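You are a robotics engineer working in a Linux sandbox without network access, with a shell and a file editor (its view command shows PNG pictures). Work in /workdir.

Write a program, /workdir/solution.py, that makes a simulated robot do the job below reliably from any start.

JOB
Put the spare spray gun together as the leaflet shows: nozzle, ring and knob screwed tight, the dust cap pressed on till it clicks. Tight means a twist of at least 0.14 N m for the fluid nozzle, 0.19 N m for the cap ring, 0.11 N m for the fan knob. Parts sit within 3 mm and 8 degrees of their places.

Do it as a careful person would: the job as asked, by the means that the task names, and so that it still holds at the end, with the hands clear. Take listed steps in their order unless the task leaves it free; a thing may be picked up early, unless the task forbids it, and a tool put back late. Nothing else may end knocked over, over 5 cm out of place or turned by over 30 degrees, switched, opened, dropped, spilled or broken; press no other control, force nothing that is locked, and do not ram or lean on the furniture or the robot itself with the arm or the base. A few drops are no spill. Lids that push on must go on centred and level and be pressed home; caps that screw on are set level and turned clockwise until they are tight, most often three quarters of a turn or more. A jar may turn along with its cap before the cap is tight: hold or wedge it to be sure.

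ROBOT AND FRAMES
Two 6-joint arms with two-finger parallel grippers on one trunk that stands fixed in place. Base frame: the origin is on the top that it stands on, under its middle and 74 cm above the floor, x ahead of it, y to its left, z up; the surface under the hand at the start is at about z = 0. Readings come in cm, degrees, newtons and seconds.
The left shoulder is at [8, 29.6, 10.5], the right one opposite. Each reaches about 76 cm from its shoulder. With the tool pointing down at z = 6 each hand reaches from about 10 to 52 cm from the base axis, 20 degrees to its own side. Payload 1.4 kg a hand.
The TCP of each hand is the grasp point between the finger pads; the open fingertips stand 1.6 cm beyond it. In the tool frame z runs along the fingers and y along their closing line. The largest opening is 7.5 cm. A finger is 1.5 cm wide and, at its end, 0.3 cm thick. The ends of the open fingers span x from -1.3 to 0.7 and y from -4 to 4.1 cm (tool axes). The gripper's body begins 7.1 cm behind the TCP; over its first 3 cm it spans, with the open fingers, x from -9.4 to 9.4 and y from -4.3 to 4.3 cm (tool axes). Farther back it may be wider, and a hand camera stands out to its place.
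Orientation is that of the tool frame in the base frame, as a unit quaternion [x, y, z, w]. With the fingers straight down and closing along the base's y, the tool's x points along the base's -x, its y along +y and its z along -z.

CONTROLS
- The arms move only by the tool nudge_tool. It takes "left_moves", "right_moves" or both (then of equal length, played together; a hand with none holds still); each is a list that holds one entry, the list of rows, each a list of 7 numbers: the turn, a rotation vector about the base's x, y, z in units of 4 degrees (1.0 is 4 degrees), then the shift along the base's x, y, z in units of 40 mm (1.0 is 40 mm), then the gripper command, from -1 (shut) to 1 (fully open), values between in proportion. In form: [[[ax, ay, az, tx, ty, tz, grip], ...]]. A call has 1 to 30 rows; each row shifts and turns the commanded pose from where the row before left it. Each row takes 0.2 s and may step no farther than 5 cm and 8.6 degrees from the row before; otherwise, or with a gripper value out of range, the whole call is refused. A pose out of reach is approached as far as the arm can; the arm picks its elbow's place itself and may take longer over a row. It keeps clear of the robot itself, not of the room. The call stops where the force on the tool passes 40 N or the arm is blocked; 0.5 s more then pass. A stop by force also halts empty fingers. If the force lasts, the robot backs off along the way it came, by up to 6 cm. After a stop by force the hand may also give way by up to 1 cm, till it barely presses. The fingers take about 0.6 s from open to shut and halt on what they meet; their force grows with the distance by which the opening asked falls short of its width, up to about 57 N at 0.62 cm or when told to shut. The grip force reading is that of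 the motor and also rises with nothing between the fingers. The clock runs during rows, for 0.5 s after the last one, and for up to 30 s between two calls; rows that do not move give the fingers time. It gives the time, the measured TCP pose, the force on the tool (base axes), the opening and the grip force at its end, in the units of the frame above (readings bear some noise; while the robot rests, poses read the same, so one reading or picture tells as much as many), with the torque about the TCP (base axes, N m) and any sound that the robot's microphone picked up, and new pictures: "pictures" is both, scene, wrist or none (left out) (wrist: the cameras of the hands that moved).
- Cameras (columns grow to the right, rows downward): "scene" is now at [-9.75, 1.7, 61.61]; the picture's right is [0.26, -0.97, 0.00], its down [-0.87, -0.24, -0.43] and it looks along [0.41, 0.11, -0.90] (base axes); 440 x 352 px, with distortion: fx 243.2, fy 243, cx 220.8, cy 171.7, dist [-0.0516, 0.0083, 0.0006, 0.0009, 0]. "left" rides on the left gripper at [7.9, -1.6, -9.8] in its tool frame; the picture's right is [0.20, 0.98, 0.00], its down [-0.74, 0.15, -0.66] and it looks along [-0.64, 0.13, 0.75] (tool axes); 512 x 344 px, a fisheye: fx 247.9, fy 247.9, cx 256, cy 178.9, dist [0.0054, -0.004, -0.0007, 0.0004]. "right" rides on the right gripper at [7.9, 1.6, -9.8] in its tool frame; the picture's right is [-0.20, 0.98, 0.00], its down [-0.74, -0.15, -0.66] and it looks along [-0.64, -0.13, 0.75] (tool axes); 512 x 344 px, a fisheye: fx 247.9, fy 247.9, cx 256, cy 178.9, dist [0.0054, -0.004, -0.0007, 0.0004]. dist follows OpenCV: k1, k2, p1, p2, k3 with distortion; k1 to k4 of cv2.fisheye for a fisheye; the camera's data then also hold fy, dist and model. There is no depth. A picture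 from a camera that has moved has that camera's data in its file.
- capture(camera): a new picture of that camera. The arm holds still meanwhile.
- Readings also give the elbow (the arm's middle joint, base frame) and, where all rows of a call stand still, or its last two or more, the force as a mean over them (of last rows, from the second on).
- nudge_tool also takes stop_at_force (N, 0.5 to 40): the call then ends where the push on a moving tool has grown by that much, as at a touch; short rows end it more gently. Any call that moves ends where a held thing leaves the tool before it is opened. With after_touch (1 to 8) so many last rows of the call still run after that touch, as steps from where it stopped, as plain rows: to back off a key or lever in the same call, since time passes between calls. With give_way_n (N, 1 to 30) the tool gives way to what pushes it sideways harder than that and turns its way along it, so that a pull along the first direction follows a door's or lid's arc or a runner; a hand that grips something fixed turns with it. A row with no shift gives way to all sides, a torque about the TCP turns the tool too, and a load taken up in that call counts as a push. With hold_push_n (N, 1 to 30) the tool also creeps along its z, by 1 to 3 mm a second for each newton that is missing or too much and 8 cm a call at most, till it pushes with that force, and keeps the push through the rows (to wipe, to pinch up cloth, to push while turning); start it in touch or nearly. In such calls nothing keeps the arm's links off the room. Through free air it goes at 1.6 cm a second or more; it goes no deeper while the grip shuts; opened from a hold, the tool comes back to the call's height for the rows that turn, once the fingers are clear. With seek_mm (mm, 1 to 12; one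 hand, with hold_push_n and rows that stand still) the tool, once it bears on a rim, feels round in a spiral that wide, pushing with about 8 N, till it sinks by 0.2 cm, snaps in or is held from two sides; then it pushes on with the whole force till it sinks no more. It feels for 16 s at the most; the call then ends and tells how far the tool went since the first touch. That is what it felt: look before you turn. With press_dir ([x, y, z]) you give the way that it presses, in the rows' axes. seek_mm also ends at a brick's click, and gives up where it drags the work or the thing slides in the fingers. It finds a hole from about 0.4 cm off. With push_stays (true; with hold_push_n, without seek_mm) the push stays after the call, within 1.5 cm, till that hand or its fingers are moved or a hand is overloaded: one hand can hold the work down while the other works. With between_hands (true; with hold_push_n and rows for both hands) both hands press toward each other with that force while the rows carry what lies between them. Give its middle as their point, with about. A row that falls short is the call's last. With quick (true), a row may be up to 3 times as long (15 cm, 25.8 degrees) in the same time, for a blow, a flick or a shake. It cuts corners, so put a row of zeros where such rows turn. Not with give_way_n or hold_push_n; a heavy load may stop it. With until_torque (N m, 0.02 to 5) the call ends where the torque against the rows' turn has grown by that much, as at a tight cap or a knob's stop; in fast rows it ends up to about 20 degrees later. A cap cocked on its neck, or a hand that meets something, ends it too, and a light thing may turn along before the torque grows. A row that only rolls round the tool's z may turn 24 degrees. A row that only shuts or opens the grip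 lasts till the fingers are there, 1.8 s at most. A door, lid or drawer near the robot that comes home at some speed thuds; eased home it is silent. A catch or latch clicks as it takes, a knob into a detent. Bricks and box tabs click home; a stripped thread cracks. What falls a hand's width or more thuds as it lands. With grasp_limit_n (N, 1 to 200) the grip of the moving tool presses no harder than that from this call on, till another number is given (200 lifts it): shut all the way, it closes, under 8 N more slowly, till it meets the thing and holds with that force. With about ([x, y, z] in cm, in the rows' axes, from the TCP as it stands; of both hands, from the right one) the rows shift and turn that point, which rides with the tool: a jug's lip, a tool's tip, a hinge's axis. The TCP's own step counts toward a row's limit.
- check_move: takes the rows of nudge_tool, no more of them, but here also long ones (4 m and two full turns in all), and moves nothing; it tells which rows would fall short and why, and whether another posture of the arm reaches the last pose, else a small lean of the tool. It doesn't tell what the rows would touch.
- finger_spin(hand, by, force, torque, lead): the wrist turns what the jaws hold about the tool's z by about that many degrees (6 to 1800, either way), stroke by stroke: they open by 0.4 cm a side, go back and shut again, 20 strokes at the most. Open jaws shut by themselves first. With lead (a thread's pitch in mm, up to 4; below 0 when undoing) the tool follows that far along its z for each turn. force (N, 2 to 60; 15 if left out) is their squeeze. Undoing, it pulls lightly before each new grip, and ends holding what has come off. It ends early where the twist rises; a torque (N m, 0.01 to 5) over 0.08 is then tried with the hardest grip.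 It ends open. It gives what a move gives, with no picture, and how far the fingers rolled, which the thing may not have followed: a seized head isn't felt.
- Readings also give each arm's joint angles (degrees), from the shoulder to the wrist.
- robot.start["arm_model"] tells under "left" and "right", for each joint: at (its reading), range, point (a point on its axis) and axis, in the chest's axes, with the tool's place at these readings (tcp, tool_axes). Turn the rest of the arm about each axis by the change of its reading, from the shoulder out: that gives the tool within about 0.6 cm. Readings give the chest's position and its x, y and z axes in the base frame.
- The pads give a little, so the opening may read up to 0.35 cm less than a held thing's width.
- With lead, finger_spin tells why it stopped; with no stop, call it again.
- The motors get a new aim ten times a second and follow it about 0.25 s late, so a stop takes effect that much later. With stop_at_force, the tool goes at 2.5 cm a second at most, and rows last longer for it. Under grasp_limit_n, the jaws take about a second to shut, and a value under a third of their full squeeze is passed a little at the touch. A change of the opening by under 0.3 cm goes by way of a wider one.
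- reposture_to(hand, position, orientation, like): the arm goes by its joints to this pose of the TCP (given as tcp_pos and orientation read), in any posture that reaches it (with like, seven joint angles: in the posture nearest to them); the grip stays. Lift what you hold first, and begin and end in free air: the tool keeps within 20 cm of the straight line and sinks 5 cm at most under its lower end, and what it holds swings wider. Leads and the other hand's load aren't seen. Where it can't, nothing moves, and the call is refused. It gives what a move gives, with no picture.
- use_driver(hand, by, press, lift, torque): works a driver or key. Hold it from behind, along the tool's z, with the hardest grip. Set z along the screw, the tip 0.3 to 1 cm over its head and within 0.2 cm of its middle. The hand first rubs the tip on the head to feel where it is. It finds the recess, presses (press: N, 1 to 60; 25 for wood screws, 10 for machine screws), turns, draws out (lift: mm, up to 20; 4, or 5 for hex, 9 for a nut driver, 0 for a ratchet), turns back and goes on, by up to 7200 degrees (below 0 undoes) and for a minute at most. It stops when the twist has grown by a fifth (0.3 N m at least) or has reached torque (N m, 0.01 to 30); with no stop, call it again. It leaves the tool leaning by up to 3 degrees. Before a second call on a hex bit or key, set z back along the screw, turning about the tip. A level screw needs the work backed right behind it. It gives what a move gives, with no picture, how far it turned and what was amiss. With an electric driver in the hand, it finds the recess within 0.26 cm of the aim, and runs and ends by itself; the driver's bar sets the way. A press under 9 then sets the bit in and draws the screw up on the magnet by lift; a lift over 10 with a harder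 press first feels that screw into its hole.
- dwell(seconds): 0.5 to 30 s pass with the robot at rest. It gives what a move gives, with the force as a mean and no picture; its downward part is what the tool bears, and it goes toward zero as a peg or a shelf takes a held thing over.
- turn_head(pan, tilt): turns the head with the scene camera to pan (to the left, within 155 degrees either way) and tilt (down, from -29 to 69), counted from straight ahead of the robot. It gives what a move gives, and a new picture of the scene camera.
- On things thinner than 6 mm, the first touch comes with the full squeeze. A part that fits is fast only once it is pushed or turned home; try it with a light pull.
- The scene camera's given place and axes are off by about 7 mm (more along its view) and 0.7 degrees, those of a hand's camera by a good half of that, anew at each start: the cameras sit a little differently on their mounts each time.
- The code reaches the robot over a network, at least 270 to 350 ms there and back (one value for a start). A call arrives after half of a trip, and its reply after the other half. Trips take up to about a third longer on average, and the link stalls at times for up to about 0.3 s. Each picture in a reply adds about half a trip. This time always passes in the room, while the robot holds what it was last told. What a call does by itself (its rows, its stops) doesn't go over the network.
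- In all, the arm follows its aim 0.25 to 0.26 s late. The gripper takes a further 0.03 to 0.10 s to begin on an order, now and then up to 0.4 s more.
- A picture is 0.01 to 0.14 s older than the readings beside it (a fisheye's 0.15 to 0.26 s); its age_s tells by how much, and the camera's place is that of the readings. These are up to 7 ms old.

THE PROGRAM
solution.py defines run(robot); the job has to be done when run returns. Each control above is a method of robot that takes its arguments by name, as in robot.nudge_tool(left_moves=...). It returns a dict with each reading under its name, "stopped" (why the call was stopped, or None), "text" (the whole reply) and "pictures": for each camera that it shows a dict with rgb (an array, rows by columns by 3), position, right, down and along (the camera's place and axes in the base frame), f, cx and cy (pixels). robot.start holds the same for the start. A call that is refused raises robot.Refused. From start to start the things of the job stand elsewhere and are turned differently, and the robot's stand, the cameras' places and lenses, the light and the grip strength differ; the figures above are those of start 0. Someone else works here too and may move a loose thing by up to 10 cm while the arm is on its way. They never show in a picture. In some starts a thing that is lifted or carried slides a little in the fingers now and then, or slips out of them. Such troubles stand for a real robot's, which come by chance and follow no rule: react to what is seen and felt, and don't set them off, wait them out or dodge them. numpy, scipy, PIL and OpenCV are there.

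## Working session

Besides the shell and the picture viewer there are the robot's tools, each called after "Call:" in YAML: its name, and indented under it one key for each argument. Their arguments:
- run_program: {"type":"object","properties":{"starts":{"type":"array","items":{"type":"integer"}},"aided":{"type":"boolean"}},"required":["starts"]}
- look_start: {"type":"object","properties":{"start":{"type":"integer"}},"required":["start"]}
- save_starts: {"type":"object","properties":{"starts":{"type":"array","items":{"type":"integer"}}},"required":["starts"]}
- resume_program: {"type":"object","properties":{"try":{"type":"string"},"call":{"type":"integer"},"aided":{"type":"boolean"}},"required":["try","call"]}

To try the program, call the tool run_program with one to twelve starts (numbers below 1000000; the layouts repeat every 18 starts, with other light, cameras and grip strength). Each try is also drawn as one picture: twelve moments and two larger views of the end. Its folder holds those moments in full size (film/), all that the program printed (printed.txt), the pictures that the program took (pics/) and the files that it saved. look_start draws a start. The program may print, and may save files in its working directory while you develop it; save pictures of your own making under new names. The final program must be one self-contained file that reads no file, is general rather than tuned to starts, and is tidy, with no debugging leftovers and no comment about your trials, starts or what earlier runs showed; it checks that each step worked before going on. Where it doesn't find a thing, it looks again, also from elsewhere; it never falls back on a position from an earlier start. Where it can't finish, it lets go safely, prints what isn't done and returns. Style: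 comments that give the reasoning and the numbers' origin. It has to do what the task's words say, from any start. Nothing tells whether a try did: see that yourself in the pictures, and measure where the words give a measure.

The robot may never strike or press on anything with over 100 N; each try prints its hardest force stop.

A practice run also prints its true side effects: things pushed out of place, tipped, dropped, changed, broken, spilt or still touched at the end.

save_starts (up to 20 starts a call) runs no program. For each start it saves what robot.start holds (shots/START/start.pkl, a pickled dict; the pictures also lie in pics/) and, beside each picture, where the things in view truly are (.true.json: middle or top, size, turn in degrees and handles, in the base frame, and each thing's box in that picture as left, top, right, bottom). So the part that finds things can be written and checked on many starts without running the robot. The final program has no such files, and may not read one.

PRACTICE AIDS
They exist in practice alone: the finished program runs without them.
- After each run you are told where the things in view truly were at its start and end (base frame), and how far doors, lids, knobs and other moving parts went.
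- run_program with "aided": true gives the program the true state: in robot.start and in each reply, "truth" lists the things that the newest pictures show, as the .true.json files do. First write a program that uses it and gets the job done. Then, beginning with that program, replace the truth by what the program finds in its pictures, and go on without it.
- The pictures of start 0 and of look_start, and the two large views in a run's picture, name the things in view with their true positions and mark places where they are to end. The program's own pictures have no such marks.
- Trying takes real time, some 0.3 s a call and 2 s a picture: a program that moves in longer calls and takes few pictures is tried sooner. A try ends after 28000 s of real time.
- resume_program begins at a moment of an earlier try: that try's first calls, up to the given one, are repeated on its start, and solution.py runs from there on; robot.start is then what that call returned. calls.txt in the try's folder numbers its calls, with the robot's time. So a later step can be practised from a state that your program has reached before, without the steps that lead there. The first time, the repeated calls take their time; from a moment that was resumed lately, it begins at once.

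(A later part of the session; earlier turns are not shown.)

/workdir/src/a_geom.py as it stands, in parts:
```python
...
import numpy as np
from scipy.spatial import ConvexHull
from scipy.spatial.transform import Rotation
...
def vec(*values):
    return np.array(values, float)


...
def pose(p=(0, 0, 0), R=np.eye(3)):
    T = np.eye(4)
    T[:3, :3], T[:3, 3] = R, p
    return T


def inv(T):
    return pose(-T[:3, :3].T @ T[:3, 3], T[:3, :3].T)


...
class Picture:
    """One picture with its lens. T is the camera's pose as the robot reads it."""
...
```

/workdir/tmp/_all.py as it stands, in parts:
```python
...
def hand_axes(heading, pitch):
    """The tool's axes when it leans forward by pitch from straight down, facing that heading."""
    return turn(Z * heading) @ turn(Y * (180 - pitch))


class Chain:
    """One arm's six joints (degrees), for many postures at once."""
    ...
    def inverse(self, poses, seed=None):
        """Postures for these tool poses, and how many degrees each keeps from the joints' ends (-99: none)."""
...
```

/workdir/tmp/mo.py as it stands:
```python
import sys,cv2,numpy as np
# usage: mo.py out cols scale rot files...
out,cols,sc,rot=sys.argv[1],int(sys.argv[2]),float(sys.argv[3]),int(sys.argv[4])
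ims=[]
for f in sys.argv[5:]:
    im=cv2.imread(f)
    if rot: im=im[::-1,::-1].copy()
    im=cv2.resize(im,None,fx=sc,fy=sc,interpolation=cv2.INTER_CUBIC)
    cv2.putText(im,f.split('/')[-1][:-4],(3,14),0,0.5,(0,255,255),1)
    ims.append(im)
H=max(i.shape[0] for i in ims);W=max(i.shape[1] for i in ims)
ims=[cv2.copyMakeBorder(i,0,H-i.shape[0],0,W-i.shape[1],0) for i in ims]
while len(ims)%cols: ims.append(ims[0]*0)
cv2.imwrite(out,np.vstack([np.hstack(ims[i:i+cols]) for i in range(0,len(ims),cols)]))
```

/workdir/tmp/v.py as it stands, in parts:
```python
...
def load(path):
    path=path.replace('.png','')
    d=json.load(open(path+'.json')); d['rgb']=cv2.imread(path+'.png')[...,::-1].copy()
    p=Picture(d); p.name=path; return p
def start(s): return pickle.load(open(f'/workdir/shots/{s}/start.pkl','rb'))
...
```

View /workdir/start0/pics/000_scene.png

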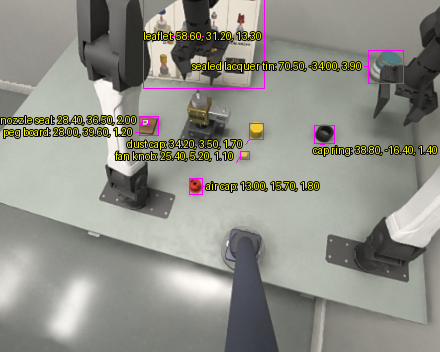

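```bash
cd /workdir; ls runs/005_start7 runs/005_start7/pics | head -120; cat runs/005_start7/printed.txt | head -60; python -c "
import json
d=json.load(open('shots/7/pics/000_scene.true.json'))
for t in d['things']: print(t)
"; cat solution.py
```

```text
runs/005_start7:
calls.txt
film
film.png
pics
printed.txt
solution.py

runs/005_start7/pics:
000_left.json
000_left.png
000_right.json
000_right.png
000_scene.json
000_scene.png
069_left.json
069_left.png
071_left.json
071_left.png
073_left.json
073_left.png
076_left.json
076_left.png
080_left.json
080_left.png
083_left.json
083_left.png
087_right.json
087_right.png
089_right.json
089_right.png
092_right.json
092_right.png
094_right.json
094_right.png
097_right.json
097_right.png
099_right.json
099_right.png
103_right.json
103_right.png
left go [33. 27. 22.] -> [33.12 27.23 22.  ] err [0.12 0.23 0.  ] rot err [0.  0.1 0.4] None [1.8, 0.1, 3.3]
left go [25.  6. 22.] -> [24.76  6.13 21.89] err [-0.24  0.13 -0.11] rot err [ 0.1  0.4 -0.5] None [-1.6, 1.9, -1.6]
cmd [0. 0. 0.] meas [ 0.  -0.1  0. ] [0. 0. 0.] [-0.8, 1.6, -1.7]
cmd [0. 0. 0.] meas [ 0.  -0.1  0.1] [0. 0. 0.] [-1.8, 2.1, -0.9]
cmd [1. 0. 0.] meas [ 0.4 -0.1 -0.1] [0. 0. 0.] [-2.1, 1.8, -3.0]
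cmd [2. 0. 0.] meas [0.7 0.1 0. ] [-0.1 -0.1  0.1] [-2.7, 1.7, -1.9]
cmd [3. 0. 0.] meas [ 1.6 -0.3 -0.2] [-0.   0.   0.1] [-2.0, 1.2, -2.3]
cmd [4. 0. 0.] meas [ 2.1 -0.6 -0.6] [-0.   0.   0.1] [-1.9, 1.5, -2.1]
cmd [5. 0. 0.] meas [ 3.8 -1.7  0. ] [ 0.  -0.1  0.1] [-1.6, 2.2, -1.2]
cmd [6. 0. 0.] meas [ 4.6 -1.4  0. ] [ 0.  -0.1  0.1] [-2.2, 1.2, -2.0]
cmd [5. 0. 0.] meas [ 4.2 -1.6  0.1] [-0.1 -0.1  0.1] [-0.2, -0.1, 0.1]
cmd [4. 0. 0.] meas [ 4.5 -1.4  0.1] [ 0.  -0.1  0.1] [0.1, 1.0, -2.2]
cmd [3. 0. 0.] meas [ 4.1 -1.7  0.1] [-0.1 -0.1  0.1] [-1.1, 1.0, -0.6]
cmd [2. 0. 0.] meas [ 3.8 -1.8  0.1] [-0.  -0.1  0. ] [0.8, -0.1, 0.6]
cmd [1. 0. 0.] meas [ 3.  -2.3  0.4] [-0.  -0.1  0. ] [-0.1, -1.1, 1.1]
cmd [0. 0. 0.] meas [ 2.6 -2.6  0.4] [-0.  -0.1 -0.1] [1.8, -0.7, 0.7]
cmd [0. 1. 0.] meas [ 2.6 -2.5  0.4] [-0.  -0.1 -0.1] [2.6, -1.2, 1.8]
cmd [0. 2. 0.] meas [ 2.7 -1.5  0.2] [ 0.  -0.3 -0.1] [1.8, -0.7, 1.5]
cmd [0. 3. 0.] meas [ 2.7 -1.5  0.2] [ 0.  -0.3 -0.1] [1.9, -1.5, 2.1]
cmd [0. 4. 0.] meas [ 2.5 -1.   0.5] [-0.  -0.4 -0.1] [2.2, -1.6, 1.9]
cmd [0. 5. 0.] meas [2.2 0.  1.2] [-0.1 -0.5  0. ] [1.2, -2.2, 2.2]
cmd [0. 6. 0.] meas [1.5 1.3 0.6] [-0.  -0.4  0.1] [1.3, -1.8, 2.1]
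cmd [0. 5. 0.] meas [1.5 1.3 0.5] [-0.  -0.4  0.1] [1.1, -1.4, 1.9]
cmd [0. 4. 0.] meas [1.1 1.  0.5] [-0.  -0.4  0.1] [1.4, -0.9, 1.5]
cmd [0. 3. 0.] meas [1.  0.7 0.5] [-0.1 -0.4  0. ] [-0.2, -0.1, 0.6]
cmd [0. 2. 0.] meas [0.8 0.6 0.6] [-0.1 -0.4  0. ] [-0.8, 1.1, -1.8]
cmd [0. 1. 0.] meas [0.5 0.1 0.5] [-0.  -0.4 -0.1] [-0.2, 2.3, -0.9]
cmd [0. 0. 0.] meas [ 0.3 -0.4  0.7] [-0.  -0.4 -0.1] [-1.1, 2.1, -2.3]
cmd [0. 0. 1.] meas [ 0.3 -0.5  0.4] [-0.  -0.4 -0.2] [-1.3, 2.4, -3.2]
cmd [0. 0. 2.] meas [ 1.6 -2.2  2.2] [-0.2 -0.6 -0.2] [0.0, 1.7, -2.5]
cmd [0. 0. 3.] meas [ 1.6 -2.5  3.7] [-0.4 -0.6 -0.3] [-0.1, 3.0, -1.2]
cmd [0. 0. 4.] meas [ 1.9 -2.7  4.6] [-0.4 -0.7 -0.2] [-0.6, 2.5, -2.6]
cmd [0. 0. 5.] meas [ 1.7 -2.4  4.8] [-0.4 -0.6 -0.3] [-0.7, 2.2, -2.7]
cmd [0. 0. 6.] meas [ 1.7 -2.8  6.4] [-0.4 -0.6 -0.3] [-1.3, 1.8, -2.6]
cmd [0. 0. 5.] meas [ 1.8 -2.8  6.4] [-0.4 -0.7 -0.2] [-0.7, 1.7, -1.4]
cmd [0. 0. 4.] meas [ 1.8 -2.8  6.4] [-0.4 -0.7 -0.2] [-0.4, 0.8, -0.7]
cmd [0. 0. 3.] meas [ 1.8 -2.8  6.3] [-0.4 -0.7 -0.2] [0.4, -0.3, 1.1]
cmd [0. 0. 2.] meas [ 1.5 -2.4  5. ] [-0.2 -0.6 -0.2] [1.5, -1.1, 1.9]
cmd [0. 0. 1.] meas [ 1.1 -2.6  3.4] [-0.2 -0.5 -0.3] [1.5, 0.0, 2.0]
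cmd [0. 0. 0.] meas [ 1.4 -2.8  3.3] [-0.2 -0.5 -0.2] [0.6, -0.5, 1.6]
cmd [4. 0. 0.] meas [ 2.9 -2.   3.3] [-0.2 -0.5  0. ] [-1.2, -0.3, 1.0]
cmd [8. 0. 0.] meas [ 6.6 -0.8  1.7] [ 0.2 -0.3  0.1] [-1.3, 0.4, -0.1]
cmd [12.  0.  0.] meas [10.6 -0.5 -0.9] [ 0.5 -0.4  0.3] [-2.2, 1.0, -2.6]
cmd [8. 0. 0.] meas [ 9.5 -1.1 -0.6] [ 0.5 -0.4 -0.1] [0.0, 1.5, -0.3]
cmd [4. 0. 0.] meas [ 7.2 -3.2 -0.9] [ 0.3 -0.3 -0.2] [2.7, -0.2, 2.5]
cmd [0. 0. 0.] meas [ 3.1 -4.   0.1] [ 0.  -0.3 -0.2] [2.1, -0.7, 2.9]
cmd [0. 0. 4.] meas [ 2.4 -3.4  1.7] [ 0.2 -0.2 -0.2] [-0.3, 0.8, -2.7]
cmd [0. 0. 8.] meas [ 2.2 -2.8  6.4] [-0.1 -0.4 -0.3] [-0.7, 2.3, -2.9]
cmd [ 0.  0. 12.] meas [ 1.9 -2.5 12.6] [-0.4 -0.7 -0.2] [-1.2, 2.1, -2.1]
cmd [0. 0. 8.] meas [ 1.5 -2.1 10.4] [-0.2 -0.6 -0.2] [0.8, -1.3, 2.5]
cmd [0. 0. 4.] meas [ 1.4 -2.7  6.1] [-0.  -0.4 -0.2] [1.4, -0.7, 2.3]
cmd [0. 0. 0.] meas [ 1.9 -3.3  0.3] [ 0.2 -0.1 -0.2] [1.6, -2.1, 1.5]
time_s: 69.7
left_tcp_pos: [24.95, 5.8, 21.92]
left_orientation: [0.418, 0.883, -0.091, 0.192]
left_ft_force: [1.6, -2.1, 1.5]
left_moment: [0.01, 0.03, -0.05]
left_finger_gap: 7.5
left_finger_force: 0.1
left_joint angles: [52.1, -2.0, 0.0, 85.5, 71.9, 90.6, 1.3]
{'name': 'air baffle', 'centre': [26.2, 27.3, 2.2], 'size': [3.5, 3.5, 0.8], 'yaw': -81.0, 'tilt': 0, 'foot_top_z': [1.8, 2.6], 'box': [133, 168, 145, 179]}
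{'name': 'nozzle seal', 'centre': [27.1, 21.2, 2.0], 'size': [2.0, 2.0, 0.4], 'yaw': -81.0, 'tilt': 0, 'foot_top_z': [1.8, 2.2], 'box': [155, 168, 162, 174]}
{'name': 'air cap', 'centre': [42.2, -31.4, 1.8], 'size': [3.6, 3.6, 3.6], 'yaw': -123.0, 'tilt': 0, 'foot_top_z': [0.0, 3.6], 'box': [311, 131, 324, 144]}
{'name': 'fluid nozzle', 'centre': [38.1, 12.1, 1.1], 'size': [1.9, 2.2, 2.2], 'yaw': -83.0, 'tilt': 0, 'foot_top_z': [0.0, 2.2], 'box': [188, 143, 194, 150]}
{'name': 'cap ring', 'centre': [23.7, -19.7, 1.4], 'size': [4.8, 4.8, 2.8], 'yaw': 97.0, 'tilt': 0, 'foot_top_z': [0.0, 2.8], 'box': [281, 175, 300, 193]}
{'name': 'dust cap', 'centre': [15.4, -8.4, 1.7], 'size': [3.7, 3.7, 3.4], 'yaw': 4.0, 'tilt': 0, 'foot_top_z': [0.0, 3.5], 'box': [248, 201, 262, 217]}
{'name': 'fan knob', 'centre': [31.1, -29.7, 1.1], 'size': [2.4, 2.4, 2.2], 'yaw': 82.0, 'tilt': 0, 'foot_top_z': [0.0, 2.2], 'box': [314, 160, 323, 168]}
{'name': 'peg board', 'centre': [26.6, 24.3, 1.2], 'size': [12.0, 6.0, 2.4], 'yaw': -81.0, 'tilt': 0, 'foot_top_z': [0.0, 2.4], 'box': [130, 165, 169, 186]}
{'name': 'leaflet', 'centre': [54.1, 5.8, 13.3], 'size': [42.0, 19.3, 26.5], 'yaw': -87.0, 'tilt': 0, 'foot_top_z': [0.0, 26.5], 'box': [136, 35, 280, 134]}
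{'name': 'sealed lacquer tin', 'centre': [65.5, -49.0, 3.9], 'size': [7.2, 7.2, 7.7], 'yaw': -130.0, 'tilt': 0, 'foot_top_z': [0.0, 7.7], 'box': [348, 75, 366, 100]}
{'name': 'painted swatch', 'centre': [66.5, 56.0, 0.9], 'size': [10.0, 5.6, 1.8], 'yaw': -65.0, 'tilt': 0, 'foot_top_z': [0.0, 1.8], 'box': [80, 82, 107, 100]}
import numpy as np, cv2, pickle, time
from scipy.spatial.transform import Rotation as Rot
DOWN = Rot.from_quat([0,1,0,0])
def ori(yaw=0,pitch=0,roll=0):
    # pitch>0 : fingers point forward
    return Rot.from_euler('z',yaw,degrees=True)*Rot.from_euler('y',-pitch,degrees=True)*Rot.from_euler('x',roll,degrees=True)*DOWN
class Arm:
    def __init__(s,robot,h):
        s.r=robot; s.h=h; s.last=robot.start; s.grip=1.0
        s.cp=s.p.copy(); s.cR=s.R
    @property
    def p(s): return np.array(s.last[s.h+'_tcp_pos'],float)
    @property
    def R(s): return Rot.from_quat(s.last[s.h+'_orientation'])
    def rows(s,rows,**kw):
        s.last=s.r.nudge_tool(**{s.h+'_moves':[[list(map(float,r)) for r in rows]]},**kw)
        return s.last
    def go(s,p,R=None,step=3.0,astep=7,hold=1,fromcmd=False,**kw):
        p=np.array(p,float); p0,R0=(s.cp,s.cR) if fromcmd else (s.p,s.R)
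        R=R0 if R is None else R
        d=p-p0; w=(R*R0.inv()).as_rotvec(degrees=True)
        n=int(max(1,np.ceil(np.linalg.norm(d)/step),np.ceil(np.linalg.norm(w)/astep)))
        rows=[[*(w/n/4),*(d/n/4),s.grip]]*n+[[0]*6+[s.grip]]*hold
        while len(rows)>30:
            s.rows(rows[:30]); rows=rows[30:]
        r=s.rows(rows,**kw); s.cp=p; s.cR=R
        print(s.h,'go',np.round(p,2),'->',s.p,'err',np.round(s.p-p,2),'rot err',np.round((s.R*R.inv()).as_rotvec(degrees=True),1),r['stopped'],r[s.h+'_ft_force'])
        return r
import numpy as np
from scipy.spatial.transform import Rotation as Rot
def rotm(axis,ang):
    x,y,z=axis; K=np.array([[0,-z,y],[z,0,-x],[-y,x,0]])
    return np.eye(3)+np.sin(ang)*K+(1-np.cos(ang))*K@K
class Kin:
    IDX=[0,1,3,4,5,6]
    def __init__(s,start,h):
        m=start['arm_model'][h]; c=np.array(start['chest position'])
        s.at=np.array(m['at'])[s.IDX]; s.rng=np.array(m['range'])[s.IDX]
        s.pt=np.array(m['point'])[s.IDX]+c; s.ax=np.array(m['axis'])[s.IDX]
        s.ax/=np.linalg.norm(s.ax,axis=1)[:,None]
        s.tcp=np.array(m['tcp'])+c; s.R=np.array(m['tool_axes']).T
    def fk(s,q,full=False):
        R=np.eye(3); t=np.zeros(3); P=[];A=[]
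        for i in range(6):
            P.append(R@s.pt[i]+t); A.append(R@s.ax[i])
            Ri=rotm(s.ax[i],np.radians(q[i]-s.at[i]))
            t=t+R@(s.pt[i]-Ri@s.pt[i]); R=R@Ri
        p=R@s.tcp+t
        return (p,R@s.R,np.array(P),np.array(A)) if full else (p,R@s.R)
    def ik(s,p,R,q=None):
        q=np.array(s.at if q is None else q,float)
        for it in range(60):
            pp,RR,P,A=s.fk(q,True)
            e=np.r_[p-pp,20*Rot.from_matrix(R@RR.T).as_rotvec()]
            if np.linalg.norm(e)<1e-3: return q
            J=np.vstack([np.cross(A,pp-P).T,20*A.T])
            d=np.degrees(np.linalg.solve(J.T@J+0.01*np.eye(6),J.T@e))
            q+=d*min(1,20/np.abs(d).max())
        return None
    def margin(s,q):
        return -99 if q is None else min((q-s.rng[:,0]).min(),(s.rng[:,1]-q).min())
def run(robot):
    L=Arm(robot,'left'); R=Arm(robot,'right')
    log=[]
    def cap(h):
        r=robot.capture(camera=h); d={k:v for k,v in L.last.items() if k.startswith('left')}; d.update({k:v for k,v in R.last.items() if k.startswith('right')})
        print(h,list(r.keys()) if not log else '')
        log.append((h,r))
    L.go([33,27,22],ori(-20,25)); R.go([33,-27,22],ori(20,25))
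    for g in (1,0.3,-0.3,-1):
        L.grip=R.grip=g
        L.go(L.p,hold=6); R.go(R.p,hold=6); cap('left'); cap('right')
    L.grip=R.grip=1
    L.go([30,14,23],ori(0,25),hold=5)
    R.go([30,0,26],ori(90,50),hold=3); cap('right')
    L.grip=-1; L.go([30,12,23],ori(0,25),hold=5); cap('right')
    L.go([30,12,23],ori(-45,25),hold=5); cap('right')
    L.grip=1; L.go([30,12,24],ori(-75,55),hold=5); cap('right'); cap('left')
    L.go([30,19,24],ori(0,25),hold=5); cap('right')
    pickle.dump(log,open('fing.pkl','wb'))
```

```bash
cd /workdir; python tmp/mo.py tmp/a.png 3 1 1 runs/005_start7/pics/{069,073,076,083}_left.png runs/005_start7/pics/{087,089,092,094,097,099,103}_right.png; ls runs/004_start7/pics | grep png | tr '\n' ' '
```

```text
000_left.png 000_right.png 000_scene.png 004_left.png 006_left.png 009_left.png 011_left.png 014_left.png 016_left.png 019_left.png 021_left.png 024_left.png 026_left.png 029_left.png 034_right.png 037_right.png 039_right.png 042_right.png 044_right.png 047_right.png 049_right.png 
```

View /workdir/tmp/a.png

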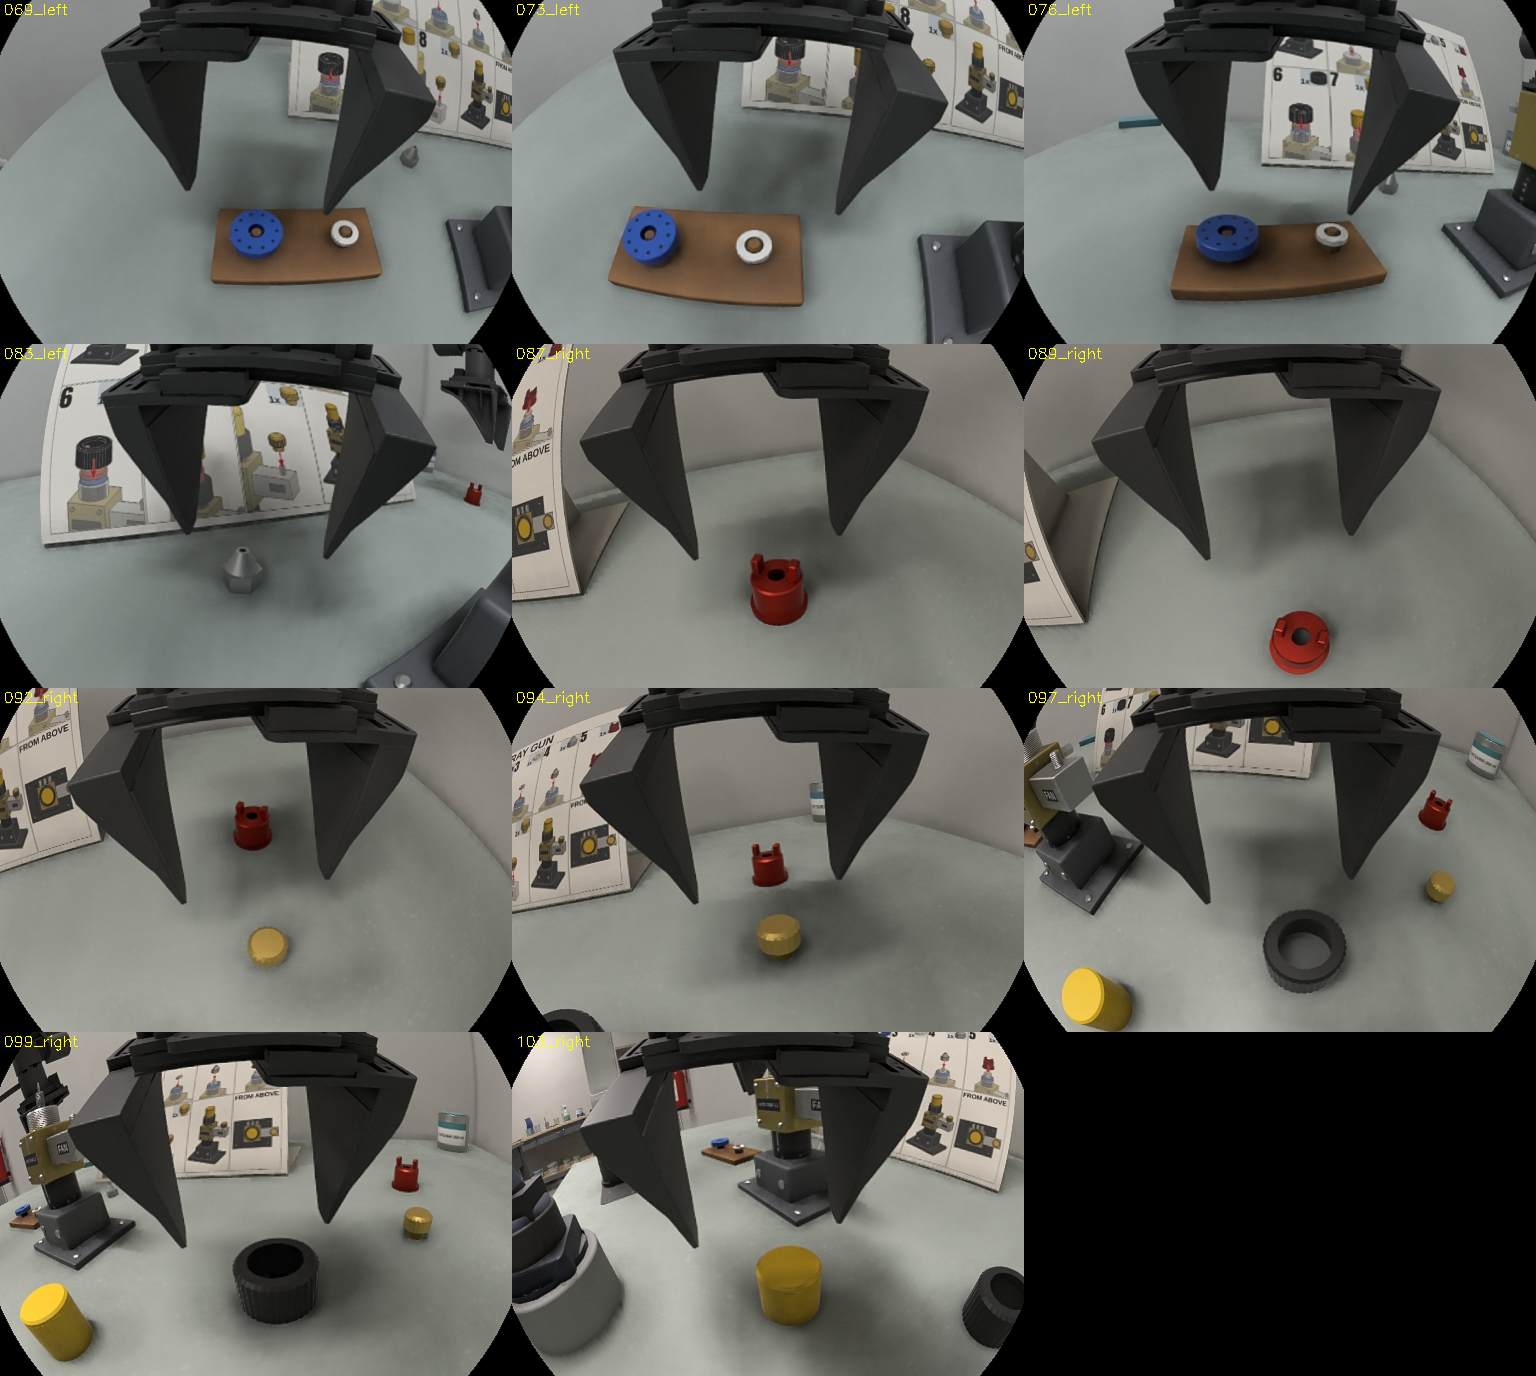

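```bash
cd /workdir; python tmp/mo.py tmp/a.png 3 1 1 runs/004_start7/pics/{004,006,009,011,014,016,019,021,024}_left.png runs/004_start7/pics/{034,039,044}_right.png
```

```text
(no output)
```

View /workdir/tmp/a.png

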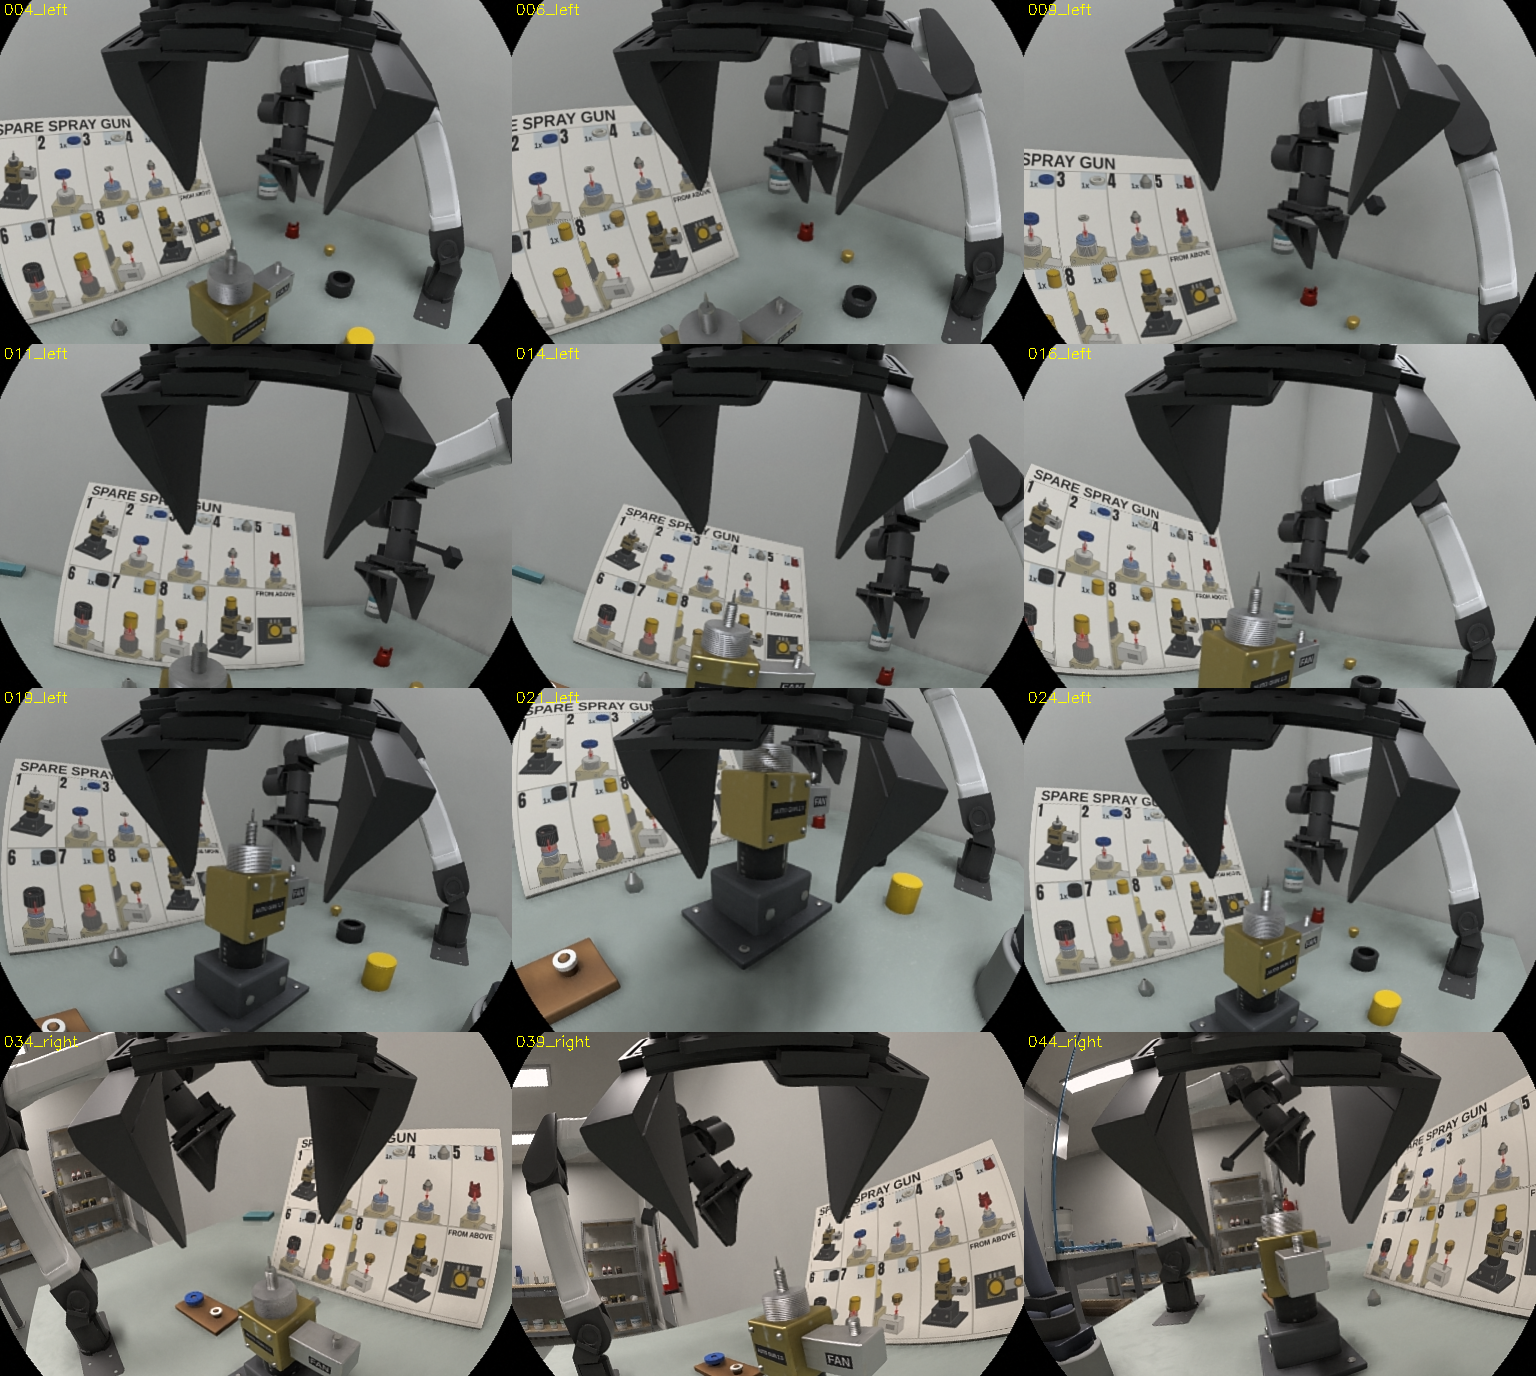

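```bash
cd /workdir/tmp; head -c 1500 ../runs/004_start7/calls.txt; echo; tail -3 ../runs/004_start7/calls.txt; ls ../runs/004_start7; cat ../runs/004_start7/pics/004_left.json; python -c "
from v import *
for s in (0,7,9):
  d=start(s)
  print({k:v for k,v in d.items() if k not in('pictures','text','arm_model')})
  print(d['arm_model']['left'])
"; cat dry.py | head -30
```

```text
1 1.9 s nudge_tool
2 5.0 s nudge_tool
3 5.5 s capture
4 7.7 s nudge_tool
5 8.1 s capture
6 10.1 s nudge_tool
7 10.5 s capture
8 13.2 s nudge_tool
9 13.6 s capture
10 15.9 s nudge_tool
11 16.2 s capture
12 19.2 s nudge_tool
13 19.5 s capture
14 21.8 s nudge_tool
15 22.2 s capture
16 24.4 s nudge_tool
17 24.8 s capture
18 27.2 s nudge_tool
19 27.6 s capture
20 30.4 s nudge_tool
21 30.9 s capture
22 33.1 s nudge_tool
23 33.5 s capture
24 36.9 s nudge_tool
25 39.0 s nudge_tool
26 42.6 s nudge_tool
27 42.9 s capture
28 45.2 s nudge_tool
29 45.5 s capture
30 48.2 s nudge_tool
31 48.7 s capture
32 51.0 s nudge_tool
33 51.4 s capture
34 54.1 s nudge_tool
35 54.5 s capture
36 58.2 s nudge_tool
37 58.6 s capture
38 61.3 s nudge_tool
39 61.7 s capture
40 65.2 s nudge_tool

38 61.3 s nudge_tool
39 61.7 s capture
40 65.2 s nudge_tool
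calls.txt
film
film.png
pics
printed.txt
solution.py
{"position": [13.83, 16.39, 27.34], "right": [0.7135, 0.6908, -0.1178], "down": [0.2633, -0.1086, 0.9586], "along": [0.6494, -0.7149, -0.2593], "f": 247.9, "cx": 256.0, "cy": 178.9, "fy": 247.9, "dist": [0.0054, -0.004, -0.0007, 0.0004], "model": "fisheye", "age_s": 0.226}{'stopped': None, 'time_s': 0.0, 'left_tcp_pos': [38.59, 22.14, 13.64], 'left_orientation': [0.0, 1.0, 0.0, -0.012], 'left_ft_force': [-0.4, 0.1, 0.6], 'left_moment': [-0.02, 0.0, -0.02], 'left_finger_gap': 7.51, 'left_finger_force': 0.1, 'left_joint angles': [11.8, 25.5, 0.0, 70.9, 84.9, 89.7, 11.9], 'left_elbow': [19.11, 27.3, 34.3], 'right_tcp_pos': [39.73, -29.63, 12.59], 'right_orientation': [-0.003, 1.0, 0.003, -0.012], 'right_ft_force': [-0.1, -0.1, 0.3], 'right_moment': [0.02, 0.01, -0.01], 'right_finger_gap': 7.51, 'right_finger_force': 0.0, 'right_joint angles': [0.4, 26.1, 0.0, 72.5, 82.9, 89.7, 0.1], 'right_elbow': [19.61, -29.91, 34.21], 'chest position': [0.0, 0.01, 10.5], 'chest axes': [[1.0, 0.0, 0.0], [0.0, 1.0, 0.0], [0.0, 0.0, 1.0]], 'head pan, tilt': [15.2, 64.6]}
{'at': [11.85, 25.47, 0.0, 70.94, 84.91, 89.68, 11.87], 'range': [[-148.0, 173.0], [-88.0, 118.0], [0.0, 0.0], [2.0, 175.0], [-88.0, 88.0], [2.0, 178.0], [-118.0, 118.0]], 'point': [[6.0, 30.0, -4.09], [7.96, 29.59, 0.0], [7.96, 29.59, 0.0], [19.07, 27.26, 23.84], [43.55, 22.12, 27.07], [47.25, 21.35, 19.58], [43.3, 22.16, 16.14]], 'axis': [[0.0, 0.0, -1.0], [0.2053, 0.9787, 0.0], [0.0, 0.0, 0.0], [0.2053, 0.9787, 0.0], [0.2053, 0.9787, 0.0], [0.9784, -0.2052, -0.023], [0.0237, 0.0007, 0.9997]], 'slides': [False, False, False, False, False, False, False], 'tcp': [38.59, 22.14, 3.15], 'tool_axes': [[-0.9997, -0.0005, 0.0237], [-0.0005, 1.0, -0.0007], [-0.0237, -0.0007, -0.9997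]]}
{'stopped': None, 'time_s': 0.0, 'left_tcp_pos': [39.57, 29.61, 11.94], 'left_orientation': [-0.002, 1.0, -0.003, -0.01], 'left_ft_force': [-0.2, -0.1, 0.0], 'left_moment': [0.01, 0.04, 0.01], 'left_finger_gap': 7.5, 'left_finger_force': 0.0, 'left_joint angles': [0.4, 25.3, 0.0, 75.0, 80.8, 89.7, 0.6], 'left_elbow': [19.27, 29.9, 34.4], 'right_tcp_pos': [39.53, -29.58, 12.21], 'right_orientation': [-0.001, 1.0, 0.003, -0.018], 'right_ft_force': [0.0, 0.5, -0.6], 'right_moment': [0.01, 0.04, -0.01], 'right_finger_gap': 7.5, 'right_finger_force': 0.2, 'right_joint angles': [0.5, 26.2, 0.0, 73.2, 82.7, 89.6, 0.4], 'right_elbow': [19.69, -29.9, 34.21], 'chest position': [0.0, -0.0, 10.51], 'chest axes': [[1.0, 0.0, 0.0], [0.0, 1.0, 0.0], [0.0, 0.0, 1.0]], 'head pan, tilt': [0.8, 59.6]}
{'at': [0.44, 25.32, 0.0, 75.03, 80.83, 89.71, 0.6], 'range': [[-148.0, 173.0], [-88.0, 118.0], [0.0, 0.0], [2.0, 175.0], [-88.0, 88.0], [2.0, 178.0], [-118.0, 118.0]], 'point': [[6.0, 30.0, -4.09], [8.0, 29.98, 0.0], [8.0, 29.98, 0.0], [19.29, 29.89, 23.87], [44.47, 29.7, 25.36], [48.27, 29.67, 17.88], [44.24, 29.69, 14.44]], 'axis': [[0.0, 0.0, -1.0], [0.0077, 1.0, 0.0], [0.0, 0.0, 0.0], [0.0077, 1.0, 0.0], [0.0077, 1.0, 0.0], [0.9998, -0.0077, -0.0208], [0.0208, 0.0048, 0.9998]], 'slides': [False, False, False, False, False, False, False], 'tcp': [39.57, 29.61, 1.43], 'tool_axes': [[-0.9998, -0.0027, 0.0208], [-0.0028, 1.0, -0.0048], [-0.0208, -0.0048, -0.9998]]}
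{'stopped': None, 'time_s': 0.0, 'left_tcp_pos': [39.31, 29.61, 11.57], 'left_orientation': [-0.001, 1.0, -0.002, -0.016], 'left_ft_force': [0.1, -0.3, 0.6], 'left_moment': [-0.01, -0.02, -0.01], 'left_finger_gap': 7.5, 'left_finger_force': 0.1, 'left_joint angles': [0.5, 25.3, 0.0, 76.1, 80.5, 89.7, 0.5], 'left_elbow': [19.31, 29.89, 34.41], 'right_tcp_pos': [39.69, -29.55, 12.07], 'right_orientation': [-0.002, 1.0, 0.004, -0.016], 'right_ft_force': [-0.2, 0.2, 0.5], 'right_moment': [0.04, 0.01, 0.02], 'right_finger_gap': 7.5, 'right_finger_force': 0.0, 'right_joint angles': [0.5, 26.3, 0.0, 73.4, 82.1, 89.5, 0.3], 'right_elbow': [19.69, -29.9, 34.2], 'chest position': [-0.0, 0.01, 10.5], 'chest axes': [[1.0, 0.0, 0.0], [0.0, 1.0, 0.0], [0.0, 0.0, 1.0]], 'head pan, tilt': [-11.2, 65.7]}
{'at': [0.47, 25.28, 0.0, 76.05, 80.46, 89.75, 0.54], 'range': [[-148.0, 173.0], [-88.0, 118.0], [0.0, 0.0], [2.0, 175.0], [-88.0, 88.0], [2.0, 178.0], [-118.0, 118.0]], 'point': [[6.0, 30.0, -4.09], [8.0, 29.98, 0.0], [8.0, 29.98, 0.0], [19.27, 29.89, 23.88], [44.47, 29.68, 24.94], [48.19, 29.65, 17.42], [44.13, 29.67, 14.02]], 'axis': [[0.0, 0.0, -1.0], [0.0082, 1.0, 0.0], [0.0, 0.0, 0.0], [0.0082, 1.0, 0.0], [0.0082, 1.0, 0.0], [0.9995, -0.0082, -0.0312], [0.0313, 0.0041, 0.9995]], 'slides': [False, False, False, False, False, False, False], 'tcp': [39.32, 29.61, 1.06], 'tool_axes': [[-0.9995, -0.0013, 0.0313], [-0.0014, 1.0, -0.0041], [-0.0313, -0.0041, -0.9995]]}
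import pickle,sys
sys.path.insert(0,'/workdir')
import solution as S
class Rb:
    start=pickle.load(open(f'/workdir/shots/{sys.argv[1]}/start.pkl','rb'))
    def capture(s,**k): pass
S.Arm.go=lambda *a,**k:None
S.run(Rb())
```

```bash
cd /workdir; cat > src/f_room.py <<'EOF'


# ---------------------------------------------------------------- keeping clear

def box(xs, ys, zs, frame=np.eye(4)):
    """An obstacle: its pose, its half sizes, and a radius that is added sideways."""
    low, high = np.array([xs, ys, zs], float).T
    return frame @ pose((low + high) / 2), (high - low) / 2, 0.0


def pillar(radius, zs, at=(0, 0)):
    return pose((at[0], at[1], np.mean(zs))), vec(0, 0, (zs[1] - zs[0]) / 2), radius


class Room:
    """The table and all that stands on it, as boxes and upright cylinders."""

    def __init__(self):
        self.things = {}

    def put(self, name, obstacles, T=np.eye(4)):
        self.things[name] = [(inv(T @ place), half, radius) for place, half, radius in obstacles]

    def distance(self, points, skip=()):
        points = points.astype(np.float32)
        best = np.full(points.shape[:-1], 99.0) if "table" in skip else points[..., 2].copy()
        for name, obstacles in self.things.items():
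            for view, half, radius in obstacles if name not in skip else ():
                view = view.astype(np.float32)
                x, y, z = np.moveaxis(np.abs(points @ view[:3, :3].T + view[:3, 3]) - half.astype(np.float32), -1, 0)
                side = np.hypot(np.maximum(x, 0), np.maximum(y, 0)) + np.minimum(np.maximum(x, y), 0) - radius
                d = np.hypot(np.maximum(side, 0), np.maximum(z, 0)) + np.minimum(np.maximum(side, z), 0)
                best = np.minimum(best, d)
        return best


# Degrees of each joint that move the hand about as far as one row may (4 cm or 8 degrees).
STRIDE = vec(5.5, 5.5, 6.5, 8, 8, 8)


def between(a, b, fineness=1.0):
    """Postures on the straight way from a to b, without a."""
    n = max(1, int(np.ceil(np.linalg.norm((b - a) / STRIDE) * fineness)))
    return np.linspace(a, b, n + 1)[1:]


def route(clearance, start, goal, low, high, margin):
    """The corners of a short way between two postures, or None: a roadmap whose edges are checked on demand.

    Near an end that is itself closer than the margin to something, the way only has to get no closer."""
    ends = np.array([start, goal])
    at_ends = np.minimum(clearance(ends), margin) - 0.2

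    def free(postures):
        away = np.linalg.norm((postures[:, None] - ends) / STRIDE, axis=2)
        return clearance(postures) >= np.minimum((at_ends + 0.7 * np.maximum(away - 0.5, 0)).min(1), margin)

    if free(between(start, goal, 3)).all():
        return ends
    random = np.random.default_rng(0)
    for count, spread in ((200, 3), (500, 5), (900, 8)):
        along = np.clip(random.uniform(-0.3, 1.3, (count, 1)), 0, 1)
        nodes = start + along * (goal - start) + random.normal(size=(count, 6)) * STRIDE * spread * random.uniform(0.2, 1, (count, 1))
        nodes = np.clip(nodes, low + 3, high - 3)
        nodes = np.vstack([ends, nodes[free(nodes)]])
        cost = np.linalg.norm((nodes[:, None] - nodes) / STRIDE, axis=2) + 1.5
        checked = set()
        for _ in range(count):
            lengths, before = dijkstra(cost, indices=0, return_predecessors=True)
            if np.isinf(lengths[1]):
                break
            path = [1]
            while path[0]:
                path.insert(0, before[path[0]])
            for i, j in zip(path, path[1:]):
                if (i, j) not in checked and not free(between(nodes[i], nodes[j], 3)).all():
                    cost[i, j] = cost[j, i] = 0
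                    break
                checked.add((i, j))
            else:
                return nodes[path]
    return None
EOF
python - <<'EOF'
import re
p='/workdir/src/a_geom.py'; s=open(p).read()
s=s.replace("from scipy.spatial import ConvexHull","from scipy.sparse.csgraph import dijkstra\nfrom scipy.spatial import ConvexHull")
open(p,'w').write(s)
EOF
cd tmp; python - <<'EOF'
from dims import *
import time
d=start(7)
for h in ('left','right'):
    c=Chain(d,h)
    Ts=np.array([pose((25,4,z),hand_axes(hd,p)) for z in (19,23) for hd in range(-120,121,30) for p in (25,)])
    t=time.time(); q,room=c.inverse(Ts); print(h,time.time()-t)
    print(np.c_[q,room][:9])
    print('given mount', (inv(c.tool)@Picture(d['pictures'][h]).T))
EOF
python - <<'EOF'
import sys; sys.path.insert(0,'/workdir/tmp')
from dims import *
for s in range(18):
    d=start(s); print(s, d['pictures']['scene']['position'], d['head pan, tilt'], d['left_tcp_pos'], d['right_tcp_pos'], d['chest position'])
EOF
python mo.py a.png 6 0.6 0 ../shots/{0..17}/pics/000_scene.png
```

```text
left 0.0028820037841796875
[[ 48.71   7.98  80.62  82.89  66.4  -69.51   5.11]
 [ 50.39   1.75  88.25  70.23  74.36 -36.87  17.77]
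 [ 53.19  -1.06  91.65  64.55  87.13  -6.17  23.45]
 [ 56.23   0.12  90.23  66.94 100.76  24.07  21.06]
 [ 58.45   5.07  84.2   77.02 111.11  55.89  10.98]
 [ 59.26  12.59  74.93  92.13 114.99  89.19  -4.13]
 [ 58.6   20.39  65.13 107.06 111.77 121.04 -19.06]
 [ 56.81  26.29  57.43 117.59 103.37 149.35 -31.35]
 [ 54.38  28.98  53.79 122.12  92.36 174.91 -56.91]]
given mount [[ 0.2  -0.74 -0.64  7.84]
 [ 0.98  0.15  0.13 -1.72]
 [ 0.   -0.66  0.75 -9.78]
 [ 0.    0.    0.    1.  ]]
right 0.007193803787231445
[[  60.74   51.1    18.01  135.5    89.69 -179.33  -99.  ]
 [  62.84   50.65   17.94  133.68  101.14  155.04  -99.  ]
 [  64.48   53.63    8.53  132.37  110.41  127.1   -99.  ]
 [  65.25   33.7    44.57  104.17  114.89   95.79  -16.17]
 [  64.84   23.03   61.31   84.45  112.49   62.61    3.55]
 [  63.25   16.39   71.3    71.02  103.39   30.72   16.98]
 [  60.87   14.07   74.72   66.22   90.36    0.79   21.78]
 [  58.47   16.15   71.65   70.53   77.23  -29.08   17.47]
 [  56.82   22.57   62.03   83.53   67.84  -60.85    4.47]]
given mount [[-0.2  -0.74 -0.64  7.97]
 [ 0.98 -0.15 -0.13  1.49]
 [ 0.   -0.66  0.75 -9.75]
 [ 0.    0.    0.    1.  ]]
0 [-9.75  1.7  61.61] [15.2, 64.6] [38.59, 22.14, 13.64] [39.73, -29.63, 12.59] [0.0, 0.01, 10.5]
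1 [-9.02  0.77 62.1 ] [6.3, 60.4] [39.71, 29.57, 11.55] [39.75, -29.66, 12.09] [0.0, 0.0, 10.51]
2 [-8.72 -0.65 62.38] [-5.1, 58.1] [39.87, 29.62, 12.04] [39.66, -29.59, 12.06] [-0.01, 0.0, 10.5]
3 [-8.97 -1.87 61.55] [-14.9, 60.7] [30.66, 29.64, 11.8] [39.7, -29.62, 12.13] [-0.01, -0.0, 10.51]
4 [-9.92  1.33 61.41] [12.3, 66.3] [39.73, 29.56, 12.0] [39.67, -29.64, 12.58] [-0.01, 0.0, 10.5]
5 [-9.14  3.12 62.62] [24.5, 56.2] [39.78, 29.56, 11.7] [39.7, -29.61, 12.06] [0.0, 0.0, 10.5]
6 [-8.78  1.88 62.54] [14.6, 56.9] [38.58, 22.14, 14.63] [39.73, -29.64, 12.06] [-0.0, 0.0, 10.51]
7 [-8.88  0.1  62.2 ] [0.8, 59.6] [39.57, 29.61, 11.94] [39.53, -29.58, 12.21] [0.0, -0.0, 10.51]
8 [-9.13  0.56 61.98] [4.7, 61.4] [39.78, 29.61, 11.47] [39.75, -29.67, 12.12] [-0.01, 0.01, 10.5]
9 [-9.81 -1.23 61.48] [-11.2, 65.7] [39.31, 29.61, 11.57] [39.69, -29.55, 12.07] [-0.0, 0.01, 10.5]
10 [-7.81 -0.66 63.48] [-4.6, 50.1] [30.47, 29.63, 12.85] [39.75, -29.63, 12.07] [0.01, 0.01, 10.5]
11 [-8.53 -1.6  62.74] [-12.1, 55.3] [39.65, 29.56, 11.48] [39.66, -29.62, 12.05] [0.02, 0.01, 10.51]
12 [-8.46  0.66 62.67] [5.0, 56.0] [39.81, 29.56, 11.09] [39.81, -29.56, 12.14] [-0.01, -0.02, 10.5]
13 [-8.86  0.02 62.2 ] [0.1, 59.5] [39.64, 29.6, 11.55] [39.7, -29.61, 12.16] [0.01, 0.01, 10.5]
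14 [-8.8   1.2  62.38] [9.5, 58.2] [39.63, 29.59, 11.53] [39.71, -29.62, 12.08] [0.02, -0.0, 10.49]
15 [-8.63  1.36 62.58] [10.4, 56.6] [39.43, 29.62, 12.04] [39.72, -29.63, 12.57] [-0.01, -0.01, 10.51]
16 [-8.69  1.31 62.51] [10.2, 57.1] [39.59, 29.56, 13.73] [39.59, -29.62, 12.19] [0.02, 0.01, 10.5]
17 [-8.81 -3.22 63.03] [-24.1, 53.3] [30.53, 29.69, 12.61] [30.56, -29.65, 12.48] [0.03, 0.01, 10.49]
```

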